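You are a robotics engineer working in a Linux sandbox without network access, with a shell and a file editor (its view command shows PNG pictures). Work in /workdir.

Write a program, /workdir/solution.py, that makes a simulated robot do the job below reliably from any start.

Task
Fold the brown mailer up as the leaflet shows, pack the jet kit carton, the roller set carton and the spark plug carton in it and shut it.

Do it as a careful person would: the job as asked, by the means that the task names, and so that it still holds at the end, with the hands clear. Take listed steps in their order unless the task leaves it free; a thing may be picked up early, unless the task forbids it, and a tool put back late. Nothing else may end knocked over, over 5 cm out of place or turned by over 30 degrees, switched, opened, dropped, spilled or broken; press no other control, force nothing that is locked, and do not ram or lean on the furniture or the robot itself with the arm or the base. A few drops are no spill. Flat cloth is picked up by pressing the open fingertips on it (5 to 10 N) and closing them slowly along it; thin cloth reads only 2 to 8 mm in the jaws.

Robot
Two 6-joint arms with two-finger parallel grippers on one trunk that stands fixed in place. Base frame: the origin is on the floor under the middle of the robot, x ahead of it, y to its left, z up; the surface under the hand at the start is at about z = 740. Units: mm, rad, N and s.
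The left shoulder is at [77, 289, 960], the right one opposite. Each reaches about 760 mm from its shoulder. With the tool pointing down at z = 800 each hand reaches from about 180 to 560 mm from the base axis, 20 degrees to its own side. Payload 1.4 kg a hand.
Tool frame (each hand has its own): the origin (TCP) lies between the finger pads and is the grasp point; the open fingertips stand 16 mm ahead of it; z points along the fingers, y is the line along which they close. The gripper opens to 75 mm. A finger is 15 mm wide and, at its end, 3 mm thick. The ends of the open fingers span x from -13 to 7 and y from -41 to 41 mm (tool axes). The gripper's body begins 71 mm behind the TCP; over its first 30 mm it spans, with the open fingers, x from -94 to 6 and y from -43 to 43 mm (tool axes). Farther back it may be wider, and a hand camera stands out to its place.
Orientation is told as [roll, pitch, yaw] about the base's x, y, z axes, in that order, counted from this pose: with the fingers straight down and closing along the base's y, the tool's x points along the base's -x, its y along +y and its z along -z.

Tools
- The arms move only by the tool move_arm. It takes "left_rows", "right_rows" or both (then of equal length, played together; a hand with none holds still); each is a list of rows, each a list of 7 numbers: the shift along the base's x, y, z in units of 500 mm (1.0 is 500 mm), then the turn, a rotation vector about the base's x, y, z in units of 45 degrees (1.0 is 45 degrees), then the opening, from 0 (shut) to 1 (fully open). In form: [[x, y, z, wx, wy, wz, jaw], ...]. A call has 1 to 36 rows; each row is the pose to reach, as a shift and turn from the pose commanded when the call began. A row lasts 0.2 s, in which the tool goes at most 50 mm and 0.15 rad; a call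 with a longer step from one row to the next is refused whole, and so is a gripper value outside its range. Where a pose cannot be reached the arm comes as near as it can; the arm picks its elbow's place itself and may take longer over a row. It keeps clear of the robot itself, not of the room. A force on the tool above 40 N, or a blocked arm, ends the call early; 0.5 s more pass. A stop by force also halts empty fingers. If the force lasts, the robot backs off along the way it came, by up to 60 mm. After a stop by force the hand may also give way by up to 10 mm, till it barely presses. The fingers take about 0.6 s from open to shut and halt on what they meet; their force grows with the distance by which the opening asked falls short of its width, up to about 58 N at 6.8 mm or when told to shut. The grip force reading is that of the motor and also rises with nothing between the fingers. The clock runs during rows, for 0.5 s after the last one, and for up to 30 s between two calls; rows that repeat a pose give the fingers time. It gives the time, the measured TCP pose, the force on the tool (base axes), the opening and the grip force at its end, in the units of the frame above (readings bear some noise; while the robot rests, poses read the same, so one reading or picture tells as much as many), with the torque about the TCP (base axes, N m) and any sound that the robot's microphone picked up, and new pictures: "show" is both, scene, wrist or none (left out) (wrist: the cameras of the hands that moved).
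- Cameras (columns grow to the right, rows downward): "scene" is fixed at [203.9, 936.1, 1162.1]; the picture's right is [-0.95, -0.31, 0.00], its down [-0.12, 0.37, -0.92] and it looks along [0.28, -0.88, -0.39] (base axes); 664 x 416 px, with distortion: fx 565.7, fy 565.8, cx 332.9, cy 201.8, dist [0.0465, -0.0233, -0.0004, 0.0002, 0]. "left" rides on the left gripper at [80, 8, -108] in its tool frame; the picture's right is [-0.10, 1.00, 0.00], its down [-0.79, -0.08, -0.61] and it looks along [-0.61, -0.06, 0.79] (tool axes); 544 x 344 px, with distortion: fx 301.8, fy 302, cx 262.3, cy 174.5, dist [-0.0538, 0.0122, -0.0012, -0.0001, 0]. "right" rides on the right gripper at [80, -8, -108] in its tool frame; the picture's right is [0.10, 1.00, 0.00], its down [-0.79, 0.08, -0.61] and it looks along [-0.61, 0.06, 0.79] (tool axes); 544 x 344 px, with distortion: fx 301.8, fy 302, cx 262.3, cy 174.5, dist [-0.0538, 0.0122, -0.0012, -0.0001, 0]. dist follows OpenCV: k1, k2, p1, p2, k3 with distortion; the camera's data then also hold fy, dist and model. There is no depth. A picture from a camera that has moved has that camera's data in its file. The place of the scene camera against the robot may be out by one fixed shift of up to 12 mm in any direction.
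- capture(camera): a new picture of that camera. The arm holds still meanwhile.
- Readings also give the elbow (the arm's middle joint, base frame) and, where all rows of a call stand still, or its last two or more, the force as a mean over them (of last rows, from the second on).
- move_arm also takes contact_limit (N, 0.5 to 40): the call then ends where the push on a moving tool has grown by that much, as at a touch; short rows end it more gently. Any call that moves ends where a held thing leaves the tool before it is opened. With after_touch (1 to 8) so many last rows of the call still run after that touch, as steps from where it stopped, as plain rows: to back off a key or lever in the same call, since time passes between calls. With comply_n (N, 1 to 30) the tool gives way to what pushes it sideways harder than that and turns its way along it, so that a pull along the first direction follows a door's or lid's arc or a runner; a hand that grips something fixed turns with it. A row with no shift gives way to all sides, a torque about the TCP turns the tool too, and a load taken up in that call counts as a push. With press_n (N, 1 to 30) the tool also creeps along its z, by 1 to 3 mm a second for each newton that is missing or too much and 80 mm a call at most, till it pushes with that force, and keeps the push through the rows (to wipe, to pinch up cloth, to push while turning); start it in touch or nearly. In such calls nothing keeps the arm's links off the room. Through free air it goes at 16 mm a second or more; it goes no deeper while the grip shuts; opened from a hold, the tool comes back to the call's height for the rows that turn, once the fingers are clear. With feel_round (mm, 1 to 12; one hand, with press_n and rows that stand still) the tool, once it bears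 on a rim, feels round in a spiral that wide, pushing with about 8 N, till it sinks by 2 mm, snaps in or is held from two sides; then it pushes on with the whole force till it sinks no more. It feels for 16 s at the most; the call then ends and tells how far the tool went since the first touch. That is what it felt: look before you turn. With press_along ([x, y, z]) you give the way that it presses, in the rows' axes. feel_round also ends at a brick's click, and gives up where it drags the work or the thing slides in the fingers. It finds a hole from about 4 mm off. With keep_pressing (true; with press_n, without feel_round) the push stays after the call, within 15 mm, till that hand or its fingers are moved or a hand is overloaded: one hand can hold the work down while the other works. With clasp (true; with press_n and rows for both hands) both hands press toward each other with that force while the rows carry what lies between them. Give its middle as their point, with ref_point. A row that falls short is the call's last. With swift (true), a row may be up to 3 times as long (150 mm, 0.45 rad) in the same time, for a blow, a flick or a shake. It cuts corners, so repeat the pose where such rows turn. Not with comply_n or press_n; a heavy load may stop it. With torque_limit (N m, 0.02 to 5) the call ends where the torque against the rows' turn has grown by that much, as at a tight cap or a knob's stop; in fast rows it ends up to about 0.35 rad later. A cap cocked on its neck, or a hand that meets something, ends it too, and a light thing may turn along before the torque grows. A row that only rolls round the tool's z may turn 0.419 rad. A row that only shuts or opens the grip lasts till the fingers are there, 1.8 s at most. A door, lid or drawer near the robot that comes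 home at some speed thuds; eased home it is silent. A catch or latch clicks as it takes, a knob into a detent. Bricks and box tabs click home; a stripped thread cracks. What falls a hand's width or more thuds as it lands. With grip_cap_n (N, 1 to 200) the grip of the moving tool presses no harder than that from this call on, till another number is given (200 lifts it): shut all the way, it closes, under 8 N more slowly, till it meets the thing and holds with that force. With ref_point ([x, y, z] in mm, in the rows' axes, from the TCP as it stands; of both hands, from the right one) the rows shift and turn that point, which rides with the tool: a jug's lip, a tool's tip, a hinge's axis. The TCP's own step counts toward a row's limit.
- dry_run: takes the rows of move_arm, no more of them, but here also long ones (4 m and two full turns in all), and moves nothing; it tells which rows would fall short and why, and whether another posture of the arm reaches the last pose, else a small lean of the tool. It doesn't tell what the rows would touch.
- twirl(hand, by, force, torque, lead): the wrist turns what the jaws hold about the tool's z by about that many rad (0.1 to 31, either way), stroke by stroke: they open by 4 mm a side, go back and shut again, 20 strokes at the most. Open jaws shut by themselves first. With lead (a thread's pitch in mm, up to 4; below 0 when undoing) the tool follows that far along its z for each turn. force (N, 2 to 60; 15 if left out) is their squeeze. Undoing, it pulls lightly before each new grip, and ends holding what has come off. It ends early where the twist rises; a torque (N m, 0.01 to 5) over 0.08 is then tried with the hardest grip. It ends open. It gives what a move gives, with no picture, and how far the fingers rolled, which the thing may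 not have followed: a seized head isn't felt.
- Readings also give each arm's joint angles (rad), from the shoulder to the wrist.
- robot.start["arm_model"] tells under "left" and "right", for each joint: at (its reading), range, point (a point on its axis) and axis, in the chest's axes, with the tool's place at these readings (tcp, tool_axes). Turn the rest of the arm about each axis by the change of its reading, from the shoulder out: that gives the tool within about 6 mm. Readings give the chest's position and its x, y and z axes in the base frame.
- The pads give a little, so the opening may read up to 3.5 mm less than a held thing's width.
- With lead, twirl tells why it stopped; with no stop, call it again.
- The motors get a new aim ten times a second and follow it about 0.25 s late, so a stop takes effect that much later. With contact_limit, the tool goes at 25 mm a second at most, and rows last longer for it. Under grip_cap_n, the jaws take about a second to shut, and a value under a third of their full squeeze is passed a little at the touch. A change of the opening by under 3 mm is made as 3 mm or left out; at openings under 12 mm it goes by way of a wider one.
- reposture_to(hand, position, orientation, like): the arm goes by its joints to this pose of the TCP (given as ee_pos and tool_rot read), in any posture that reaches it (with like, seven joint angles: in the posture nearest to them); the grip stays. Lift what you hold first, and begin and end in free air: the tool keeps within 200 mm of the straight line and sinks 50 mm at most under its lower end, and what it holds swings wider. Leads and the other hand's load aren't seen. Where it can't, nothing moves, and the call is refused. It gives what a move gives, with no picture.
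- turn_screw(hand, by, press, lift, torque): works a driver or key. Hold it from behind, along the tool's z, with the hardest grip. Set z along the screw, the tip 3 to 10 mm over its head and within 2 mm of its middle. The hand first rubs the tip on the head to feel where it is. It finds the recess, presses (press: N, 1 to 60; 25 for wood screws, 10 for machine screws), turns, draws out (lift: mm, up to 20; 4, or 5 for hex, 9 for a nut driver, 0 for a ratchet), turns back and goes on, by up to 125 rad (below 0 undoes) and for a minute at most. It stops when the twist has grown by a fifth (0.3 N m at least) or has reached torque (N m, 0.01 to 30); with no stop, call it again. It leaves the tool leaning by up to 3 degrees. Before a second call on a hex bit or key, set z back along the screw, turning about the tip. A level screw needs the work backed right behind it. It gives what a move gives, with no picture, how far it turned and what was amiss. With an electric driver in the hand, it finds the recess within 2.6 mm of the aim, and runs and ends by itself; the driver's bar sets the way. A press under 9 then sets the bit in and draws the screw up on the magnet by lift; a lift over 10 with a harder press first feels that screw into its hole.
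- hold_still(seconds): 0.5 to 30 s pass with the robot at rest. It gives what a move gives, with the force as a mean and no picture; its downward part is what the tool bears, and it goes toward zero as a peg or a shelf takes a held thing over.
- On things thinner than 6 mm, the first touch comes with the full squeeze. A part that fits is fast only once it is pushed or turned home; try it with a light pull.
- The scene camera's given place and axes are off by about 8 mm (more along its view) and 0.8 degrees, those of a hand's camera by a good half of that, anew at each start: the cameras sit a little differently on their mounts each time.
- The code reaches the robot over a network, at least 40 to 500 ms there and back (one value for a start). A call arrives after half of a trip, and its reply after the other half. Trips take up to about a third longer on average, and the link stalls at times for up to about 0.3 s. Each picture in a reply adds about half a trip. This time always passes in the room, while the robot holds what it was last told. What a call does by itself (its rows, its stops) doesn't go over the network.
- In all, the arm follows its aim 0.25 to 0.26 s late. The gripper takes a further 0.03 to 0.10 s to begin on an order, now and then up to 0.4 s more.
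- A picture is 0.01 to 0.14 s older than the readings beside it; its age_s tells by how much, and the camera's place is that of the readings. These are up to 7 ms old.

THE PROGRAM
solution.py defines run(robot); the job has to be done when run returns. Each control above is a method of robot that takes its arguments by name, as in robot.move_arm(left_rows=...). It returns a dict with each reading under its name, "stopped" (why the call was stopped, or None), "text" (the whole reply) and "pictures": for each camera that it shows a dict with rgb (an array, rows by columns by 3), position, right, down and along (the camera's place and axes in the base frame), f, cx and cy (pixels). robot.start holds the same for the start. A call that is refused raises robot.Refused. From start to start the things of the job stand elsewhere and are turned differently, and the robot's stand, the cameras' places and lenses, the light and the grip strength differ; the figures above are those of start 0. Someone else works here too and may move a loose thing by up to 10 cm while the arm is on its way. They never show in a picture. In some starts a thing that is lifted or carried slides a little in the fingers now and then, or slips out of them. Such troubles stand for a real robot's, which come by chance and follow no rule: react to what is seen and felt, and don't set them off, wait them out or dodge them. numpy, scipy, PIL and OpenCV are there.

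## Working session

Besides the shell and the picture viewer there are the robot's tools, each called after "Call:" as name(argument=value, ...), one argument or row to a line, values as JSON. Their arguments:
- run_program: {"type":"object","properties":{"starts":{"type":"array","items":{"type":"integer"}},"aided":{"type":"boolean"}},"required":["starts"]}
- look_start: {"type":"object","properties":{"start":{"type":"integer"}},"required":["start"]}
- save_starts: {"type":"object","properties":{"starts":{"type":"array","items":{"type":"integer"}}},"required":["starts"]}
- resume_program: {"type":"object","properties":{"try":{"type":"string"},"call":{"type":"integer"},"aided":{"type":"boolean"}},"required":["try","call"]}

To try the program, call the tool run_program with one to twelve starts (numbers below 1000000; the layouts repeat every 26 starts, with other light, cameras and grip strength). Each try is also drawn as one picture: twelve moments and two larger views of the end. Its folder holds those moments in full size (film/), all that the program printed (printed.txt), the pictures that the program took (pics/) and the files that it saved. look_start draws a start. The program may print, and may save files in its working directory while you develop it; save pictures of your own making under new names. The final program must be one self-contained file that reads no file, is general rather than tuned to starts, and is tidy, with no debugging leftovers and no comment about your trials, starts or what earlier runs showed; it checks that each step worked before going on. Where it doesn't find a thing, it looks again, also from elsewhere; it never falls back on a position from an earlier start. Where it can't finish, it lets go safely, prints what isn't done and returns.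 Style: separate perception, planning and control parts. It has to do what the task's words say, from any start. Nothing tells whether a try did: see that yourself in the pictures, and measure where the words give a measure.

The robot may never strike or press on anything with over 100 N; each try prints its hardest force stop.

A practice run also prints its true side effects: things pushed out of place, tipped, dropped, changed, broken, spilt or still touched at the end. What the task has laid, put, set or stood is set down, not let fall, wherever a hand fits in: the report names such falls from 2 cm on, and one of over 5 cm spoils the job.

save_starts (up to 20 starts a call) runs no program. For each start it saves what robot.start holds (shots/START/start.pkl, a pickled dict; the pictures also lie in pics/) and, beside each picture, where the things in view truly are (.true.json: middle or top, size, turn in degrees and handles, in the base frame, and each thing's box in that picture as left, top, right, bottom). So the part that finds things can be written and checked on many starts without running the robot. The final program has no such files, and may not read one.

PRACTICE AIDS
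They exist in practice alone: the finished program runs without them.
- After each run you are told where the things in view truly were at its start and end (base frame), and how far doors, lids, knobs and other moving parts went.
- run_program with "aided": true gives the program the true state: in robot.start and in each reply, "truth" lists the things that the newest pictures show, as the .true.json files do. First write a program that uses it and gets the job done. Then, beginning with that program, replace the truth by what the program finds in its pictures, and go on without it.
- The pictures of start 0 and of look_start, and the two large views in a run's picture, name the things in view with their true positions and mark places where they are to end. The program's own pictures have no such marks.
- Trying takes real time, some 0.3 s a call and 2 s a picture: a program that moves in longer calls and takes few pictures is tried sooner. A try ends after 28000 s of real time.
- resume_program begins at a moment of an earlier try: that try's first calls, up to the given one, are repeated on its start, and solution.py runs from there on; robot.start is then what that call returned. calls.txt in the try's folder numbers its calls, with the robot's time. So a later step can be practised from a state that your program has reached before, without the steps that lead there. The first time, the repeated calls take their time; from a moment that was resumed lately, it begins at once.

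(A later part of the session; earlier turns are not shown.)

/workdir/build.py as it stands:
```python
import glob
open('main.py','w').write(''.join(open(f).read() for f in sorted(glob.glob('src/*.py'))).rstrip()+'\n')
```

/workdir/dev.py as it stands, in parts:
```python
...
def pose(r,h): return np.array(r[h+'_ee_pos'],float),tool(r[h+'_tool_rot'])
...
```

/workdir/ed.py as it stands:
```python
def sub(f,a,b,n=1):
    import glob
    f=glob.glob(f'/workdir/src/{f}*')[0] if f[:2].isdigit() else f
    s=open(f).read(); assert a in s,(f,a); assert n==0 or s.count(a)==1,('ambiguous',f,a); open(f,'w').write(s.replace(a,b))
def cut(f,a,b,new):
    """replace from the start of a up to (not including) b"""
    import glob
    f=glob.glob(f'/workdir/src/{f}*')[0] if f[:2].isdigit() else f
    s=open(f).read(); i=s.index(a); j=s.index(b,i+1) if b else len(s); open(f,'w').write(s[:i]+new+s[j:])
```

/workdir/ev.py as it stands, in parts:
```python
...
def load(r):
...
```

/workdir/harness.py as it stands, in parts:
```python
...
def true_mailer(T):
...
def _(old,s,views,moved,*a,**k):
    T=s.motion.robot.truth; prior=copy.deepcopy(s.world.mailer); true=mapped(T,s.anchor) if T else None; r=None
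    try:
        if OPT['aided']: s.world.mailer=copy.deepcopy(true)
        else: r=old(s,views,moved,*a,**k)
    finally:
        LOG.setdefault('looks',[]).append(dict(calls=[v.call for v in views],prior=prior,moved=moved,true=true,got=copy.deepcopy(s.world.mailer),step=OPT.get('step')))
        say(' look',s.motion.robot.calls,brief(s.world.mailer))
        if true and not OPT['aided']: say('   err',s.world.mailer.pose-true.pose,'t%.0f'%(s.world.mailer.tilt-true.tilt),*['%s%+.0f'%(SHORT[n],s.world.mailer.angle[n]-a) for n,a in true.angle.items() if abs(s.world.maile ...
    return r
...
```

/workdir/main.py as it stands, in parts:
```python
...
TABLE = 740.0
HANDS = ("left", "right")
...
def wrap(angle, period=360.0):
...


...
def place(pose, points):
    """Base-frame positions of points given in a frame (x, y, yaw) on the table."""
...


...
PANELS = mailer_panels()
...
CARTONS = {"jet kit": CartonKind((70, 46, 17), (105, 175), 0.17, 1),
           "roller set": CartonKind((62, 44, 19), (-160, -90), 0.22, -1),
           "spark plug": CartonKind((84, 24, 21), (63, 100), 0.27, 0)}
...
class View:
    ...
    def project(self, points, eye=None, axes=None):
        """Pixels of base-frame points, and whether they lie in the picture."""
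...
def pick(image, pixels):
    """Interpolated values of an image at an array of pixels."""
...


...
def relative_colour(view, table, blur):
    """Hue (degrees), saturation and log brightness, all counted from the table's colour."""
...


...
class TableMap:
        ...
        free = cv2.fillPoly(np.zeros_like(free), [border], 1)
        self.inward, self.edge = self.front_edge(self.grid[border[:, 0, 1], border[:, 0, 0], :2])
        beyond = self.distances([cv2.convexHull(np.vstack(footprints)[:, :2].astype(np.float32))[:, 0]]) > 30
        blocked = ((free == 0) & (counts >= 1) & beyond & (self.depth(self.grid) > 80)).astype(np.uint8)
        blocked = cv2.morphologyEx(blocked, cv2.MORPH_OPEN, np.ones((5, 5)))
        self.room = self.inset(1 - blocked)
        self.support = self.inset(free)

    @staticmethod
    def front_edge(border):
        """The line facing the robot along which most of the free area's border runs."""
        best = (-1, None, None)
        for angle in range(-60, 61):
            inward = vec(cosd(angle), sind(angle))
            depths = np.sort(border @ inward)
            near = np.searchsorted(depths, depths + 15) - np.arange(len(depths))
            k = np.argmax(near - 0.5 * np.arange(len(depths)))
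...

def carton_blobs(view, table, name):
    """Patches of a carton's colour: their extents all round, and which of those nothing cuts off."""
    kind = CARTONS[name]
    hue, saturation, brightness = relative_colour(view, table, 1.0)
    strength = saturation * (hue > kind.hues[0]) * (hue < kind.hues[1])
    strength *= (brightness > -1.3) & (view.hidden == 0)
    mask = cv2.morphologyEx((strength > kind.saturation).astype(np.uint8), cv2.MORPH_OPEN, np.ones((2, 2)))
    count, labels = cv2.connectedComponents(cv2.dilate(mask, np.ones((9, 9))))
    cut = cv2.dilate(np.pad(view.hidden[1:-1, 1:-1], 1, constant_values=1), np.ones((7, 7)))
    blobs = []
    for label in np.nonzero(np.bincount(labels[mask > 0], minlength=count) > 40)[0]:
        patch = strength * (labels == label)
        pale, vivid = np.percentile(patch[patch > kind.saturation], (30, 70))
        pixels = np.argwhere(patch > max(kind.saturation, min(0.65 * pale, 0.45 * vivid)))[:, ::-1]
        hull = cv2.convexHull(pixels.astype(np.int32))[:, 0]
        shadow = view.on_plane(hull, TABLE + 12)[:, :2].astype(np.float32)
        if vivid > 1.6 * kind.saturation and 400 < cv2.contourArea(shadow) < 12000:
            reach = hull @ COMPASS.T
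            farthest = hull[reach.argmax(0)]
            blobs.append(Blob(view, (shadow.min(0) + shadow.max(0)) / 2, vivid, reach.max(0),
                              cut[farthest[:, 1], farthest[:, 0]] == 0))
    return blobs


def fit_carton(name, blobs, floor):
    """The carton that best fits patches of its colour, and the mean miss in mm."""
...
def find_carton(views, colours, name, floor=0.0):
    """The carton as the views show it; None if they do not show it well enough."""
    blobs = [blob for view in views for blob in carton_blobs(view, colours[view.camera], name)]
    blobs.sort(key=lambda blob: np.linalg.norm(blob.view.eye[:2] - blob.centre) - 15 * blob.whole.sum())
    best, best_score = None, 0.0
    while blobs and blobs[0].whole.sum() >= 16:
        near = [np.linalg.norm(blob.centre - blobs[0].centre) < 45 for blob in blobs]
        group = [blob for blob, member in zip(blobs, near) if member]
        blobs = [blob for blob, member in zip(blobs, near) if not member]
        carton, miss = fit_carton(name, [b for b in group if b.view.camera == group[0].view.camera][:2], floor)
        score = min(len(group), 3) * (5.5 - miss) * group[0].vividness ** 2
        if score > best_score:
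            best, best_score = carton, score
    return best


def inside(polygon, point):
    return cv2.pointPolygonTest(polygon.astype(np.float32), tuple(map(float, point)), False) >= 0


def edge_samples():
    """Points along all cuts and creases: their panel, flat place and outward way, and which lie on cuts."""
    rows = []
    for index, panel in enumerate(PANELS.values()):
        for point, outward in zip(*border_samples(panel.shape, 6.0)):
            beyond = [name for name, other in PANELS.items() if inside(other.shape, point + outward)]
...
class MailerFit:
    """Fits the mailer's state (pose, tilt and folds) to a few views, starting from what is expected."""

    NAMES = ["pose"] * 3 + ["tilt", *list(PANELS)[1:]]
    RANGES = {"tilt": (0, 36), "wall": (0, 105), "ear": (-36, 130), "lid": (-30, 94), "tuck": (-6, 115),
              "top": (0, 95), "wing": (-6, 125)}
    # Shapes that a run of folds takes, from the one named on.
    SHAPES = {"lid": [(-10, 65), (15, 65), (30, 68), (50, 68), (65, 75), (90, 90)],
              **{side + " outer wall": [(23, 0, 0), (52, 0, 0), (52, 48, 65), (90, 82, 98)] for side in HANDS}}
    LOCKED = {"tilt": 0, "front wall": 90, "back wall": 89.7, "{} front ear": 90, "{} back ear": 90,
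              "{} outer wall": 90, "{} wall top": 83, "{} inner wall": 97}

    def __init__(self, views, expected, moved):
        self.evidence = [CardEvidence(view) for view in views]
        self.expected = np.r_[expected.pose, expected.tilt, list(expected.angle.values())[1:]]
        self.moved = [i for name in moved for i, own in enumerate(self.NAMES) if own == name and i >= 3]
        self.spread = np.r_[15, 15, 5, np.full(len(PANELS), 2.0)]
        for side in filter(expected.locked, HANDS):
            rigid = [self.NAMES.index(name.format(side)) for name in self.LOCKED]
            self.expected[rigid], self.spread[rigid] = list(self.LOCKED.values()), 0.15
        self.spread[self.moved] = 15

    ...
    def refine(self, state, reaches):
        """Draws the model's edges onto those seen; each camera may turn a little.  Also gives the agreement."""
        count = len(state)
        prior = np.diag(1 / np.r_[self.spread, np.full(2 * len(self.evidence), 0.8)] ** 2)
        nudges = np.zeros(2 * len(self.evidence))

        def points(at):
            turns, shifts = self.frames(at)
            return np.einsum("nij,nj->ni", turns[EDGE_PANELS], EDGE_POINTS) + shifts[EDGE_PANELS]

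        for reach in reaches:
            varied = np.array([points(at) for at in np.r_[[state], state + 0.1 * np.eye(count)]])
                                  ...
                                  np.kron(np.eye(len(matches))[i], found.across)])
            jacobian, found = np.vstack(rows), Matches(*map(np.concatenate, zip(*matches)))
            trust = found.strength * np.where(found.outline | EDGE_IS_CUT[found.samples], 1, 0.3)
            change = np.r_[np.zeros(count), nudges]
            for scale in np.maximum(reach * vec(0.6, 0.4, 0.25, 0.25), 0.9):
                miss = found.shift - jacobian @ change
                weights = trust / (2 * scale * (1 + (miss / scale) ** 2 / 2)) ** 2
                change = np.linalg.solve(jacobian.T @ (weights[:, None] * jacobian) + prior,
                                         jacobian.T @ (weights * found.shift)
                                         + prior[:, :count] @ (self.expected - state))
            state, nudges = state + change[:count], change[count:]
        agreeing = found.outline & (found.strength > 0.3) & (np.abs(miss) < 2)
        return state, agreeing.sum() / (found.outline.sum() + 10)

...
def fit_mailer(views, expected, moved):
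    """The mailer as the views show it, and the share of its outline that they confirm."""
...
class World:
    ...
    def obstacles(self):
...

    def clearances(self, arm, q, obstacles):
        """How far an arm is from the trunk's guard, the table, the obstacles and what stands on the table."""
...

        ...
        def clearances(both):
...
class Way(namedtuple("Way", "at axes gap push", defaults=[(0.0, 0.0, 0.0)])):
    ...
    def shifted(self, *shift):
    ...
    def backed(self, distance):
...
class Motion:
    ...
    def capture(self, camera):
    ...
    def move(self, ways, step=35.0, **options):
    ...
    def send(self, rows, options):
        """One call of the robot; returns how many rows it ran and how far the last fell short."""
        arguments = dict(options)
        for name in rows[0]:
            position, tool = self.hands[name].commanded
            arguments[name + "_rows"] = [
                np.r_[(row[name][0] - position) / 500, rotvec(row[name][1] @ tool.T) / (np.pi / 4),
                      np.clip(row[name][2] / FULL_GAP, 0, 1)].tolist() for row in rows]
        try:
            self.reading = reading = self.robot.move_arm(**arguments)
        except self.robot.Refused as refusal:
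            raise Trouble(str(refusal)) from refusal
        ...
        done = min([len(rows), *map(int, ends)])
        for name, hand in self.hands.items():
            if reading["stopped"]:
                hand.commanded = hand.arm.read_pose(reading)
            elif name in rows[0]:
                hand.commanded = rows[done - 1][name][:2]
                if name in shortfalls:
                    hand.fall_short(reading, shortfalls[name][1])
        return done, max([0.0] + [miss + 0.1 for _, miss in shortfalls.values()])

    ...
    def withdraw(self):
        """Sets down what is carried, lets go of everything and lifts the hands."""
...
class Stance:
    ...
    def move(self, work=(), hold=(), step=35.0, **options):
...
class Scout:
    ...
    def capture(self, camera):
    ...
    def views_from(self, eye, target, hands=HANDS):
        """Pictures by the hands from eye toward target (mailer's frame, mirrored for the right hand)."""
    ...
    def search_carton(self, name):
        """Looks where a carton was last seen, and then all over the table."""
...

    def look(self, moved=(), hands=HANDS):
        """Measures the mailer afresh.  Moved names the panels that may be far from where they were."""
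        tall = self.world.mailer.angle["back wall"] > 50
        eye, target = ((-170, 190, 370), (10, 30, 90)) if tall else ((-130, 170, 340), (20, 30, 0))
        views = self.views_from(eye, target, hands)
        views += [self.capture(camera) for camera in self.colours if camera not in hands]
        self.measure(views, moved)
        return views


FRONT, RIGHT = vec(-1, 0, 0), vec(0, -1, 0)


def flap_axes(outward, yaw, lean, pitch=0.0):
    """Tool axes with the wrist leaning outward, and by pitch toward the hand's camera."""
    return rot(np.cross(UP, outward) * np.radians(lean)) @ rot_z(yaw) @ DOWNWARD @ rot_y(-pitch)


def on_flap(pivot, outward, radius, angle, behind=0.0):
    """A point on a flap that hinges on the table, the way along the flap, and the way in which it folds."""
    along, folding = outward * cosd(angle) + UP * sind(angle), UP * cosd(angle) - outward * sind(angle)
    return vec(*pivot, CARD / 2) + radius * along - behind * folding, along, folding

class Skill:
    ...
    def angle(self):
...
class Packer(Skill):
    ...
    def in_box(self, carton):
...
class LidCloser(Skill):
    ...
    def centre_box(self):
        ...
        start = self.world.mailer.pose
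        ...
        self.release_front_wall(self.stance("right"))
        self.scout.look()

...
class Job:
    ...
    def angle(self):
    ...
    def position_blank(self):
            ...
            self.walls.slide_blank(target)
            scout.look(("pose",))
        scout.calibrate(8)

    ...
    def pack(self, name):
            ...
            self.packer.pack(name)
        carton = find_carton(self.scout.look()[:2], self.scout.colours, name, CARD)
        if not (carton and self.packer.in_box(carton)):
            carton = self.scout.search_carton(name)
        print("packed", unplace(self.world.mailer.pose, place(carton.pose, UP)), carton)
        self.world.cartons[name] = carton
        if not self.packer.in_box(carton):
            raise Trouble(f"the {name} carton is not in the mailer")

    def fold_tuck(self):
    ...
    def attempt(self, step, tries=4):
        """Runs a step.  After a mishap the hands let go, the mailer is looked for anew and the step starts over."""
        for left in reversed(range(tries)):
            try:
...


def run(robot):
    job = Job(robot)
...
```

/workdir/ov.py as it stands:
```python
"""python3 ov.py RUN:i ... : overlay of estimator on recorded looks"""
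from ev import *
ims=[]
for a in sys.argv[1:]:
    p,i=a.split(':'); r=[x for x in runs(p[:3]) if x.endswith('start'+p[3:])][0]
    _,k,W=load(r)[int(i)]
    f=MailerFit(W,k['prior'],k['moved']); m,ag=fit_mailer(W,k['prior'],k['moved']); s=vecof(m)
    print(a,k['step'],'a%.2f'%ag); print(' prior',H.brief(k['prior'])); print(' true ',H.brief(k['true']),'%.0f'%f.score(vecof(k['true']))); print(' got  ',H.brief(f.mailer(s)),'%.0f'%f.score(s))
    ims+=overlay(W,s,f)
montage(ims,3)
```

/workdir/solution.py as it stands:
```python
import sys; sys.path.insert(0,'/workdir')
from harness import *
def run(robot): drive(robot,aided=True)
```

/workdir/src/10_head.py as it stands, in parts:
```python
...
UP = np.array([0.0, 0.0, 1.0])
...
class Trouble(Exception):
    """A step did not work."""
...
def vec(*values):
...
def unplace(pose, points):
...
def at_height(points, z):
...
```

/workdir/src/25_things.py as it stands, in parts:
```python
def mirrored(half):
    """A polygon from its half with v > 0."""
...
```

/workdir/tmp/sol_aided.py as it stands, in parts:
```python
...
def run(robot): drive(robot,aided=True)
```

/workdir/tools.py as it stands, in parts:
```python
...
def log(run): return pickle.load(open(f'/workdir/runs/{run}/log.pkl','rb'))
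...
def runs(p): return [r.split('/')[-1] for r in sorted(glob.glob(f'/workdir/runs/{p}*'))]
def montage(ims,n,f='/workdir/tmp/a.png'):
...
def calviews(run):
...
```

```bash
cd /workdir && grep -H 'pack:\|set_aside:\|carrying:\|pick_up:' runs/05*/detail.txt runs/06*/detail.txt | cut -c6-220 | head -12; grep -c '^grip' runs/05[4-9]*/detail.txt runs/06*/detail.txt | awk -F: '{s+=$2} END {print s " grips"}'; grep -h '^packed' runs/061*/detail.txt | cut -c1-110
```

```text
061_start106/detail.txt: > 384 pack:1753 stopped in row 8 (right hand): the held thing left the tool; the commanded pose is now the measured one
45 grips
packed [ 8.8 49.   1. ] Carton(name='jet kit', pose=array([380.1,  49. ,  -2.8]), size=(70, 46, 17), floor=3.0
packed [  7.5 -45.    1. ] Carton(name='roller set', pose=array([379.2, -45.1,  -0.3]), size=(62, 44, 19), flo
packed [6.7 4.7 1. ] Carton(name='spark plug', pose=array([378.3,   4.5,  -0. ]), size=(84, 24, 21), floor=0.0
packed [ 7.  48.5  1. ] Carton(name='jet kit', pose=array([375.9,  52.2,  -1.1]), size=(70, 46, 17), floor=3.0
packed [  3.9 -47.    1. ] Carton(name='roller set', pose=array([373.6, -43.7,  -0.6]), size=(62, 44, 19), flo
packed [10.4 -1.3  1. ] Carton(name='spark plug', pose=array([379.8,   2.1,  -3.1]), size=(84, 24, 21), floor=
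packed [ 7.4 49.1  1. ] Carton(name='jet kit', pose=array([378.3,  42.7,  -1.4]), size=(70, 46, 17), floor=3.0
packed [  8.9 -44.3   1. ] Carton(name='roller set', pose=array([379.7, -51.2,   1.8]), size=(62, 44, 19), flo
packed [ 5.8 -2.1  1. ] Carton(name='spark plug', pose=array([376.8,  -9. ,  -0.2]), size=(84, 24, 21), floor=
packed [ 9.1 44.9  1. ] Carton(name='jet kit', pose=array([380.6,  43.6,   0.7]), size=(70, 46, 17), floor=3.0
packed [  9.  -47.7   1. ] Carton(name='roller set', pose=array([379.9, -49.2,  -0.4]), size=(62, 44, 19), flo
packed [11.5  2.8  1. ] Carton(name='spark plug', pose=array([382.8,   1.3,  -0.1]), size=(84, 24, 21), floor=
packed [ 5.7 48.   1. ] Carton(name='jet kit', pose=array([374.9,  49.2,  -0.6]), size=(70, 46, 17), floor=3.0
packed [  4.9 -43.5   1. ] Carton(name='roller set', pose=array([374.3, -42.5,   0.4]), size=(62, 44, 19), flo
packed [3.6 4.9 1. ] Carton(name='spark plug', pose=array([372.8,   5.9,   0.6]), size=(84, 24, 21), floor=3.0
```

```bash
cd /workdir && grep -A14 '^# 11' runs/061_start106/detail.txt | cut -c1-170; cat > t15.py <<'EOF'
from tools import *
# slide of carried cartons in the fingers
for r in runs('056')+runs('057')+runs('058')+runs('061'):
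    L=log(r); P={}
    for m in L['moves']:
        if not m['at'].startswith(('pack','set_aside','carrying','pick_up')): continue
        for n,t in m.get('things',{}).items():
            for h in HANDS:
                at,ax=m['true'][h][:2]; d=(np.array(t['centre'])-at)@ax
                if 'carton' in n and m['goal'][h][2]==0 and 15<m['r'][h+'_opening']<60 and np.linalg.norm(d)<45: P.setdefault(n[:3]+h[0],[]).append((m['call'],d,t['tilt']))
    print(r[:3]+r[9:],*['%s %.0f/%.0f'%(n,np.linalg.norm(np.ptp([x[1] for x in v],axis=0)),max(x[2] for x in v)) for n,v in P.items()])
EOF
python3 t15.py
```

```text
# 11 pack the roller set carton call 376 t None
grip roller set right 30 43.4
 > 384 pack:1753 stopped in row 8 (right hand): the held thing left the tool; the commanded pose is now the measured one
RETRY stopped in row 8 (right hand): the held thing left the tool; the commanded pose is now the measured one
 look 392 (369 4 0.4 t0) fw90 bw90 lfe90 lbe90 low90 lwt83 liw96 rfe90 rbe90 row90 rwt82 riw97
grip roller set right 30 43.4
 look 414 (369 3 0.5 t-0) fw90 bw90 lfe90 lbe90 low90 lwt83 liw96 rfe90 rbe90 row90 rwt82 riw97
packed [  3.9 -47.    1. ] Carton(name='roller set', pose=array([373.6, -43.7,  -0.6]), size=(62, 44, 19), floor=3.0)
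# 12 pack the spark plug carton call 414 t None
grip spark plug right 30 23.4
 look 430 (369 3 0.5 t-0) fw90 bw90 lfe90 lbe90 low90 lwt83 liw96 rfe90 rbe90 row90 rwt82 riw97
packed [10.4 -1.3  1. ] Carton(name='spark plug', pose=array([379.8,   2.1,  -3.1]), size=(84, 24, 21), floor=3.0)
# 13 fold the tuck call 430 t None
 look 446 (370 4 0.6 t0) fw90 bw89 l-9 t66 lfe90 lbe90 low90 lwt83 liw96 rfe90 rbe90 row90 rwt82 riw97
# 14 fold the left wing call 446 t None
05652
05653 spar 8/1
05659
05664
05667
05673
05754 spar 7/1
05760
05764
05771 jetl 8/1 rolr 50/1 spar 8/1
05778
05785
058100 jetl 7/1 rolr 11/1 spar 8/1
05879 rolr 10/1 spar 11/2 jetl 5/1
05882 rolr 61/1 jetl 26/1 spar 22/1
05887
05891 rolr 22/2 jetl 11/0 spar 15/1 jetr 0/0
05894
061104 jetl 7/1 rolr 8/1 spar 7/0
061106 rolr 7/1 spar 13/2 jetl 6/1
061113 rolr 6/1 spar 6/1 jetl 3/1
061117 rolr 6/1 jetl 4/1 spar 3/0
061120 jetl 5/1 rolr 5/1 spar 4/1
061128
```

```bash
cd /workdir && cat > t15.py <<'EOF'
from tools import *
r,n,h,a,b=sys.argv[1:]
for m in log(runs(r)[0])['moves']:
    if int(a)<=m['call']<=int(b): t=[t for k,t in m['things'].items() if k.startswith(n)]; print(m['call'],m['at'],m['true'][h][0],m['r'][h+'_opening'],*[(x['centre'],x['yaw'],x['tilt']) for x in t])
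EOF
python3 t15.py 061_start106 rol right 378 398; sed -n 1748,1756p runs/061_start106/solution.py | head -3
```

```text
378 pick_up:1690 [ 442.3 -343.7  847.6] 74.6 ([441.0, -344.0, 749.0], -6.0, 0)
379 pick_up:1691 [ 437.  -343.8  795.3] 74.6 ([441.0, -344.0, 749.0], -6.0, 0)
381 pick_up:1703 [ 437.5 -343.2  744.9] 65.5 ([441.0, -344.0, 749.0], -6.0, 0)
382 pick_up:1704 [ 438.8 -344.6  745.6] 43.4 ([441.0, -346.0, 750.0], -6.0, 0)
383 carrying:1716 [ 432.9 -342.3  769.8] 43.4 ([435.0, -346.0, 774.0], -6.0, 1)
384 pack:1753 [ 352.5 -186.9  780.7] 17.7 ([396.0, -243.0, 749.0], -2.0, 0)
385 withdraw:1166 [ 352.8 -187.8  780.7] 0.0 ([396.0, -243.0, 749.0], -2.0, 0)
386 withdraw:1166 [ 352.8 -187.8  780.7] 16.1 ([396.0, -243.0, 749.0], -2.0, 0)
387 withdraw:1170 [ 352.8 -187.8  780.7] 16.1 ([396.0, -243.0, 749.0], -2.0, 0)
388 withdraw:1170 [ 335.  -188.5  867.1] 16.1 ([396.0, -243.0, 749.0], -2.0, 0)
389 views_from:1236 [ 286.9 -121.3 1018.6] 74.9 ([396.0, -243.0, 749.0], -2.0, 0)
393 pick_up:1688 [ 286.1 -121.1 1018.5] 74.9 ([396.0, -243.0, 749.0], -2.0, 0)
394 pick_up:1690 [ 352.4 -186.5  847.5] 74.9 ([396.0, -243.0, 749.0], -2.0, 0)
395 pick_up:1691 [ 348.4 -187.   797.5] 74.9 ([396.0, -243.0, 749.0], -2.0, 0)
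397 pick_up:1695 [ 351.1 -187.4  844. ] 74.9 ([396.0, -243.0, 749.0], -2.0, 0)
398 pick_up:1688 [ 350.7 -187.6  843.7] 74.9 ([396.0, -243.0, 749.0], -2.0, 0)
```

```bash
cd /workdir && cat > t16.py <<'EOF'
from ev import *
ims=[]
for r in runs('061')[:5]+['058_start100','058_start79','058_start82']:
    C=log(r)['colours']; i,k,W=[x for x in load(r) if 'spark' in x[1]['step']][-1]
    for v in W[:1]:
        hue,sat,br=relative_colour(v,C[v.camera],1.0); c=v.project(place(k['true'].pose,vec(0,0,30)))[0].astype(int); S=np.s_[max(0,c[1]-70):c[1]+70,c[0]-100:c[0]+100]
        m=(hue>63)&(hue<100); im=np.dstack([np.clip(sat*m*200,0,255)]*3).astype(np.uint8)
        ims.append(np.vstack([v.rgb[S],im[S]]))
        p=v.project(place(k['true'].pose,np.array([(25,0,24),(-20,0,24),(55,20,3),(60,0,30)])))[0]; print(r,pick(hue,p),pick(sat,p).round(2).tolist(),find_carton(W[:2],C,'spark plug',3) is not None)
montage([cv2.resize(i,None,fx=2,fy=2) for i in ims],4)
EOF
python3 t16.py
```

```text
061_start104 [78.9 69.5 40.1 43.7] [1.309999942779541, 0.49000000953674316, 0.2800000011920929, 0.33000001311302185] False
061_start106 [78.1 64.7 39.3 42.9] [1.1299999952316284, 0.44999998807907104, 0.27000001072883606, 0.33000001311302185] True
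061_start113 [76.9 75.3 39.2 40.9] [1.090000033378601, 0.9200000166893005, 0.2800000011920929, 0.3199999928474426] True
061_start117 [79.8 77.7 43.4 46.1] [1.3200000524520874, 1.0499999523162842, 0.27000001072883606, 0.3100000023841858] True
061_start120 [78.7 71.  33.  42.1] [1.2400000095367432, 0.5899999737739563, 0.27000001072883606, 0.3199999928474426] True
058_start100 [79.1 78.5 38.2 44.5] [1.2100000381469727, 1.1299999952316284, 0.25, 0.30000001192092896] True
058_start79 [79.2 76.5 38.3 41.4] [1.159999966621399, 0.7799999713897705, 0.2199999988079071, 0.25] True
058_start82 [75.7 65.4 30.2 32.7] [1.1100000143051147, 0.5699999928474426, 0.28999999165534973, 0.3100000023841858] True
```

View /workdir/tmp/a.png

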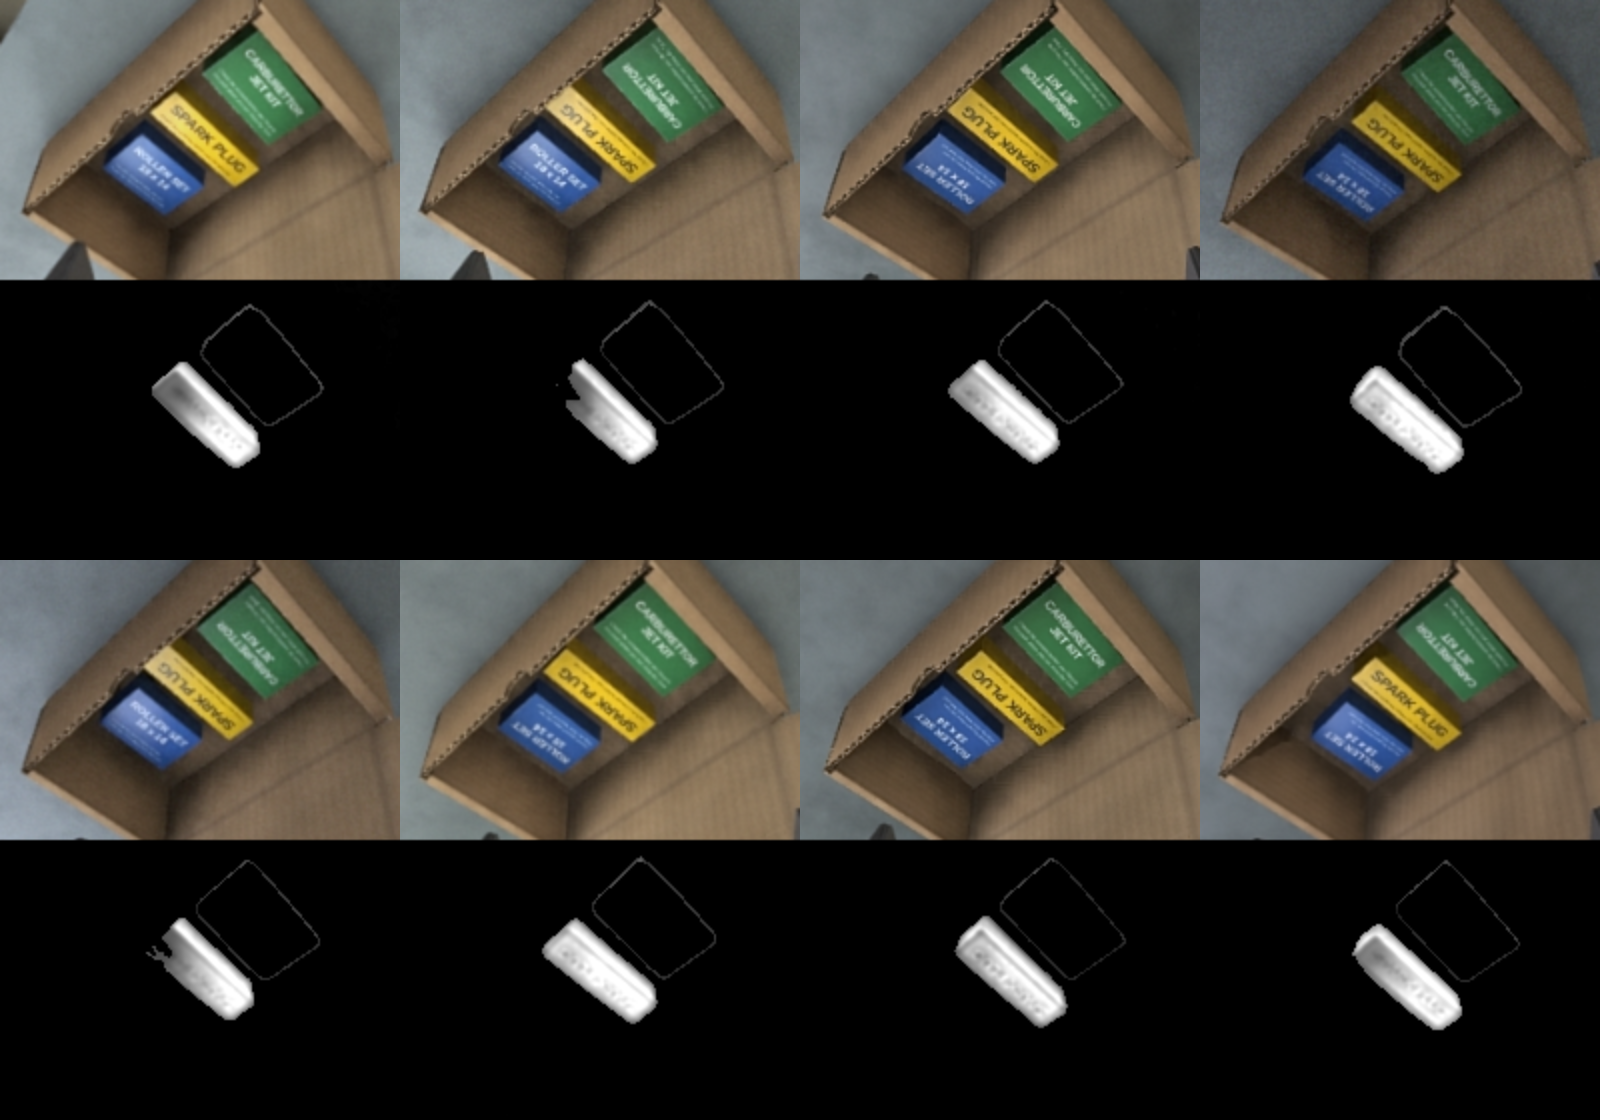

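```bash
cd /workdir && cat > /tmp/e1.py <<'EOF'
import sys; sys.path.insert(0,'/workdir')
from ed import *
sub('35','''cv2.MORPH_OPEN, np.ones((2, 2)))
    count, labels''','''cv2.MORPH_OPEN, np.ones((3, 3)))
    strength *= cv2.dilate(mask, np.ones((5, 5)))
    count, labels''')
sub('35','''            best, best_score = carton, score
    return best
''','''            best, best_score = carton, score
    return best


def find_packed(views, colours, name, pose):
    """The carton as it is seen through the mouth of the box; None if it is not in there."""
    blobs = []
    for view in map(copy, views):
        mouth = view.project(place(pose, at_height(mirrored([(-59, 94), (59, 94)]), 74)))[0]
        view.hidden = view.hidden | cv2.fillConvexPoly(np.ones_like(view.hidden), mouth.astype(np.int32), 0)
        blobs += sorted(carton_blobs(view, colours[view.camera], name), key=lambda blob: blob.vividness)[-1:]
    return fit_carton(name, blobs, CARD)[0] if any(blob.whole.any() for blob in blobs) else None
''')
cut('70','    def look(self','', '''    def look(self, moved=(), hands=HANDS):
        """Measures the mailer afresh, if need be from elsewhere.  Moved names the folds that may have changed."""
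        for detour in ((0, 0, 0), (0, 0, 0), (40, 70, 30), (-30, -40, 40)):
            before = self.world.mailer
            eye, target = (((-170, 190, 370), (10, 30, 90)) if before.angle["back wall"] > 50 else
                           ((-130, 170, 340), (20, 30, 0)))
            views = self.views_from(vec(*eye) + detour, target, hands)
            scene = [self.capture("scene")] if "scene" in self.colours else []
            if self.measure(views + scene, moved) and np.abs(self.world.mailer.pose - before.pose).max() < 50:
                return views
        raise Trouble("the mailer cannot be made out")

    def measure(self, views, moved):
        """Fits the mailer to the views, and tells whether they bear the fit out."""
        mailer, agreement = fit_mailer(views, self.world.mailer, moved)
        print("agreement", round(agreement, 2))
        if agreement > 0.4:
            self.world.mailer = mailer
        return agreement > 0.68


''')
sub('90','''        carton = find_carton(self.scout.look()[:2], self.scout.colours, name, CARD)
        if not (carton and self.packer.in_box(carton)):
            carton = self.scout.search_carton(name)
        print("packed", unplace(self.world.mailer.pose, place(carton.pose, UP)), carton)
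        self.world.cartons[name] = carton
        if not self.packer.in_box(carton):
            raise Trouble(f"the {name} carton is not in the mailer")
''','''        carton = find_packed(self.scout.look(), self.scout.colours, name, self.world.mailer.pose)
        self.world.cartons[name] = carton = carton or self.scout.search_carton(name)
        print("packed", unplace(self.world.mailer.pose, place(carton.pose, UP)), carton)
        if not self.packer.in_box(carton):
            raise Trouble(f"the {name} carton is not in the mailer")
''')
cut('90','''        for left in reversed(range(tries)):''','''def run(robot)''','''        for count in range(1, tries + 1):
            try:
                if count > 1 and self.world.table:
                    self.scout.look(MailerFit.NAMES)
                return step()
            except Trouble as trouble:
                print("RETRY", trouble)
                self.motion.withdraw()
                if count == tries:
                    raise


''')
sub('40','''        self.moved = [i for name in moved for i, own in enumerate(self.NAMES) if own == name and i >= 3]
''','''        self.moved = [self.NAMES.index(name) for name in moved if name != "pose"]
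''')
sub('90','''scout.look(("pose",))''','''scout.look()''')
EOF
python3 /tmp/e1.py; sed -n 1,30p src/10_head.py; cat mockall.sh; cat t1[01].py | head -40
```

```text
"""Folds a flat mailer, packs three cartons into it and shuts it.

Parts: models (arms, hands, mailer, cartons), perception, planning, control, skills, and the job.
Units are mm, N and degrees; joint angles are in rad.  The mailer's frame has its origin on the table
under the middle of the base, u toward the lid, v to the left and z up.
"""
import copy
import re
from collections import namedtuple
from contextlib import contextmanager, suppress
from functools import partial
from itertools import product

import cv2
import numpy as np
from scipy.optimize import least_squares
from scipy.spatial import ConvexHull
from scipy.spatial.distance import cdist
from scipy.spatial.transform import Rotation

cv2.setNumThreads(1)

TABLE = 740.0
HANDS = ("left", "right")
CAMERAS = (*HANDS, "scene")
SIGN = {"left": 1, "right": -1}
OTHER = {"left": "right", "right": "left"}
UP = np.array([0.0, 0.0, 1.0])
DOWNWARD = np.diag([-1.0, 1.0, -1.0])
FULL_GAP = 75.0
set -f; python3 build.py; for n in "$@"; do echo $n; done | xargs -P2 -I{} sh -c 'python3 mock.py {} > tmp/mock{}.txt 2>&1'; for n in "$@"; do echo "== $n $(grep '^cal' tmp/m$n/detail.txt | tail -1 | cut -d']' -f1| cut -c5-) g$(grep -c '^grip' tmp/m$n/detail.txt)" $(cat tmp/mock$n.txt | grep -v "^t \|${SKIP:-xxx}" | cut -c1-200); done | cut -c1-500
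from t9 import *
TERMS=dict(cam=[8]*3,camr=[.5]*3,off=[1.5]*3+[5]*3,shift=[30]*3,comp=[.004,.004,.03,.03,.03],A=[.02]*9,tilt=[1.5]*3,sag=[1.],tool=[5]*3,lean=[1.5]*2,stretch=[.006],drop=[20],focal=[.01])
def model(n,q,g,P,cap):
    J,tau=g; p,T=n.forward(q)
    d=np.linalg.solve(J,np.r_[P['shift']/1000,0,0,0]); d=d*min(1,cap/max(np.abs(d).max(),1e-9))
    p,T,pts,_=n.chain(q+np.radians(P['off'])+d+np.r_[0,P['comp']]*tau)
    hand=p-pts[4]; dr=rot(np.radians(P['sag'][0])/200*vec(-hand[1],hand[0],0)); L=rot(np.radians([*P['lean'],0]))
    p=pts[0]+L@((1+P['stretch'][0])*(pts[4]-pts[0])+dr@hand); T=L@dr@T
    p=p+P['A'].reshape(3,3)@(p-vec(380,0,850))+T@P['tool']-UP*P['drop'][0]*((np.linalg.norm((p-pts[0])[:2])/500)**2-.6)
    return p,rot(np.radians(P['tilt']))@T
def fit(a):
    r,h,names,cap=a; arms,F,S=D[r]; n=arms[h].nominal; F=F[h]; S=S[h]; names=['cam','camr','off','shift']+names.split()
    S=list({tuple((np.degrees(s['q'])/5).round()):s for s in S}.values()); G=[geom(n,s['q']) for s in S]
    TOL=np.concatenate([TERMS[k] for k in names]); cuts=np.cumsum([len(TERMS[k]) for k in names])[:-1]
    def par(x): return {**{k:np.zeros(len(v)) for k,v in TERMS.items()},**dict(zip(names,np.split(x*TOL,cuts)))}
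    def res(x,raw=False):
        rows=[x]; P=par(x); mount=(n.mount[0]+P['cam'],rot(np.radians(P['camr']))@n.mount[1])
        rows+=[np.cross(mount[1]@ray,apex-mount[0])/0.5 for apex,ray in F]; R=[]
        for s,g in zip(S,G):
            p,T=model(n,s['q'],g,P,cap); e,a=p+T@mount[0],T@mount[1]
            d=np.r_[unplace(s['tp'],e)-s['eye'],rotvec(rot_z(-s['tp'][2])@a@s['axes'].T)]
            m=s['w']@d; rows.append(m/(1+m@m/12)**.25)
            tip=p+T@FINGERTIP; R.append(place(s['tp'],s['eye']+s['axes']@((tip-e)@a))-tip)
        return np.array(R) if raw else np.concatenate(rows)
    f=least_squares(res,np.zeros(len(TOL)),ftol=1e-3)
    return par(f.x),np.linalg.norm(res(f.x,True),axis=1),f.cost
if __name__=='__main__':
    C=[(r,h) for r in ('056_start53','056_start59','056_start67','057_start60','058_start100','058_start82') for h in HANDS]
    np.set_printoptions(precision=3)
    with Pool(2) as P:
      for names in sys.argv[1:]:
        R=P.map(fit,[(r,h,names,.14) for r,h in C])
        print(names,'cost %.0f res %.2f %.2f'%(np.mean([c for _,_,c in R]),*np.percentile(np.concatenate([n for _,n,_ in R]),(50,90))))
        for k in ['off']+names.split(): print('   ',k,np.mean([x[k] for x,_,_ in R],0),np.std([x[k] for x,_,_ in R],0))
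import t10
from t10 import *
def model(n,q,g,P,opt):
    mode,cap=opt; J,tau=g; off=np.radians(P['off']); s=np.r_[P['shift']/1000,0,0,0]
    def jac(q):
        p,T,pts,ax=n.chain(q); return np.vstack([np.cross(ax,p-pts).T/1000,ax.T])
```

```bash
cd /workdir && cat > /tmp/e1.py <<'EOF'
import sys; sys.path.insert(0,'/workdir')
from ed import *
sub('35','map(copy, views)','map(copy.copy, views)')
cut('40','''        self.spread = np.r_''','''    @staticmethod''','''        self.spread = np.r_[15, 15, 5, 0.2 if expected.tilt < 2 else 2, np.full(len(PANELS) - 1, 2.0)]
        self.spread[self.moved] = 15

    def prior(self, state):
        """What is expected and within what spread; a locked side wall makes the box rigid."""
        expected, spread = self.expected.copy(), self.spread.copy()
        for side in filter(self.mailer(state).locked, HANDS):
            rigid = [self.NAMES.index(name.format(side)) for name in self.LOCKED]
            expected[rigid], spread[rigid] = list(self.LOCKED.values()), 0.15
        return expected, spread

''')
sub('40','{"tilt": 0, "front wall": 90,','{"front wall": 90,')
sub('40','''        count = len(state)
        prior = np.diag(1 / np.r_[self.spread,''','''        count, (expected, spread) = len(state), self.prior(state)
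        prior = np.diag(1 / np.r_[spread,''')
sub('40','''                                         jacobian.T @ (weights * found.shift)
                                         + prior[:, :count] @ (self.expected - state))''','''                                         jacobian.T @ (weights * found.shift) + prior[:, :count] @ (expected - state))''')
cut('60','''        for name, hand in self.hands.items():
            height = hand.goal.at[2] - TABLE''','','''        for name, hand in self.hands.items():
            height = hand.goal.at[2] - TABLE
            clear = hand.goal.backed(35 if height < 90 else 70).shifted(0, 0, max(0, 100 - height))
            if height < 100 or self.world.clearances(hand.arm, hand.aim, self.world.obstacles())[2] < 15:
                with suppress(Trouble):
                    self.move({name: [clear]}, 15)

''')
EOF
python3 /tmp/e1.py; python3 build.py; cat > t16.py <<'EOF'
from ev import *
def go(r):
    C=log(r)['colours']; D=load(r); o=[r[:3]+r[9:]]
    for i,k,W in [x for x in D if 'pack' in x[1]['step'] or 'tuck' in x[1]['step']]:
        T=W[0].d['truth']; tp=H.true_mailer(T).pose
        for n in CARTONS:
            t=[v for kk,v in T.items() if kk.startswith(n)][0]; u=unplace(tp,np.array(t['centre'])); c=find_packed(W[:2],C,n,k['true'].pose); isin=abs(u[0])<60 and abs(u[1])<100
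            if isin!=(c is not None): o.append(f'WRONG{i}{n}')
            elif c: o.append('%.0f%s'%(np.linalg.norm(unplace(k['true'].pose,place(c.pose,UP))[:2]-u[:2]),'' if c.size==CARTONS[n].size else '!'))
    if r.startswith('061'):
        L,V=calviews(r); V=[v for v in V if v.d['tag'].startswith('find') and v.camera!='scene'][4:]; o.append('|')
        for n in CARTONS:
            t=[v for kk,v in V[-1].d['truth'].items() if kk.startswith(n)][0]; c=find_carton(V,C,n); o.append(c and str(np.r_[c.pose[:2]-t['centre'][:2],wrap(c.pose[2]-t['yaw'],90)].round()))
    return o
with Pool(2) as P:
    for o in P.map(go,runs('061')+['058_start100','058_start79','058_start82'],1): print(*o)
EOF
python3 t16.py
```

```text
multiprocessing.pool.RemoteTraceback: 
"""
Traceback (most recent call last):
  File "/workdir/t16.py", line 7, in go
    t=[v for kk,v in T.items() if kk.startswith(n)][0]; u=unplace(tp,np.array(t['centre'])); c=find_packed(W[:2],C,n,k['true'].pose); isin=abs(u[0])<60 and abs(u[1])<100
                                                                                               ~~~~~~~~~~~^^^^^^^^^^^^^^^^^^^^^^^^^^
  File "/workdir/main.py", line 758, in find_packed
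    view.hidden = view.hidden | cv2.fillConvexPoly(np.ones_like(view.hidden), mouth.astype(np.int32), 0)
                  ^^^^^^^^^^^
AttributeError: 'View' object has no attribute 'hidden'
"""

The above exception was the direct cause of the following exception:

Traceback (most recent call last):
  File "/workdir/t16.py", line 16, in <module>
    for o in P.map(go,runs('061')+['058_start100','058_start79','058_start82'],1): print(*o)
             ~~~~~^^^^^^^^^^^^^^^^^^^^^^^^^^^^^^^^^^^^^^^^^^^^^^^^^^^^^^^^^^^^^^^
AttributeError: 'View' object has no attribute 'hidden'
```

```bash
cd /workdir && cat > /tmp/e1.py <<'EOF'
import sys; sys.path.insert(0,'/workdir')
from ed import *
sub('35','map(copy.copy, views)','views')
sub('35','''        view.hidden = view.hidden | cv2''','''        hidden = view.hidden | cv2''')
sub('35','''sorted(carton_blobs(view, colours[view.camera], name), key''','''sorted(carton_blobs(view, hidden, colours[view.camera], name), key''')
sub('35','''for blob in carton_blobs(view, colours[view.camera], name)]''','''for blob in carton_blobs(view, view.hidden, colours[view.camera], name)]''')
sub('35','def carton_blobs(view, table, name)','def carton_blobs(view, hidden, table, name)')
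sub('35','(brightness > -1.3) & (view.hidden == 0)','(brightness > -1.3) & (hidden == 0)')
sub('35','np.pad(view.hidden[1:-1','np.pad(hidden[1:-1')
EOF
python3 /tmp/e1.py; python3 build.py; python3 t16.py 2>&1 | tail -12
```

```text
061104 3 2 2 2 3 2! 1 2 1 0 2 1! | [-3. -1.  1.] [-2. -1.  1.] [-1. -1.  0.]
061106 2 1 1 3 0 2 2 2 1 2 | [-0.  0. -1.] [-1.  1. -1.] [-2.  2. -1.]
061113 2 1 2 1 1 1! 2 2 1 | [-2. -3.  1.] [3. 0. 1.] [ 1. -1.  1.]
061117 2 3 3 3 2 1 1 1 0 | [ 3. -3. -2.] [ 1.  0. -1.] [ 1.  2. -1.]
061120 2 1 0 2 2 3 1 1 1 | [ 1. -2. -1.] [-0. -1.  1.] [-0.  1.  2.]
061128 | [ 1. -0. -0.] [2. 1. 0.] [-0.  2. -0.]
058100 2 2 0 1 1 2! 3 2 2!
05879 2 1 1 1 3 2 3 2 1!
05882 2 1 2 1 2 1 3 1 2!
```

```bash
cd /workdir && sed -i 's/true=mapped(T,s.anchor) if T else None; r=None/true=mapped(T,s.anchor) if T else None; r=True/' harness.py && time SKIP='crease_front_ear.*arms' sh mockall.sh 5 10 23 3 && printf 'import sys; sys.path.insert(0,"/workdir")\nfrom harness import *\ndef run(robot): drive(robot,aided=False)\n' > tmp/sol_logged.py; cat tmp/sol_aided.py
```

```text
== 5 [391.  -44.8   2.  g5 ALL DONE pick_up:1958 l ik -6 pick_up:1970 l ik -5; r trunk 27 pick_up:1971 l ik -5; r trunk 27 carrying:1983 l ik -6; r trunk 30 crease_wing:2137 l ik -2 crease_wing:2140 l ik -2 crease_wing:2134 r ik -4 views_from:1493 l tuck 8
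== 10 [ 390.6 -104.8    6.1 g4 ALL DONE crease_front_ear:1776 l ik -11 turn_back_wall:1799 l ik -5 turn_back_wall:1800 l ik -3 turn_back_wall:1804 l ik -3 crease_wing:2136 l ik -12; r ik -5 crease_wing:2137 l ik -13 crease_wing:2140 l ik -13 crease_wing:2141 l ik -5 crease_wing:2134 r ik -12 views_from:1493 l tuck 8
== 23 [384.8   0.2  -0.  g5 ALL DONE views_from:1493 l trunk 32; l tuck 8 pick_up:1955 l trunk 37
== 3 [385.  -0.   0. g4 ALL DONE pick_up:1957 r trunk 38 pick_up:1958 r trunk 30 pick_up:1970 r trunk 32 pick_up:1971 r trunk 32 carrying:1983 r trunk 32 pack:2019 r trunk 39 views_from:1493 l tuck 7
import sys; sys.path.insert(0,'/workdir')
from harness import *
def run(robot): drive(robot,aided=True)
real	0m55.518s
user	1m47.526s
sys	0m1.443s
```

```bash
cd /workdir && cp tmp/sol_logged.py solution.py
```

```text
(no output)
```

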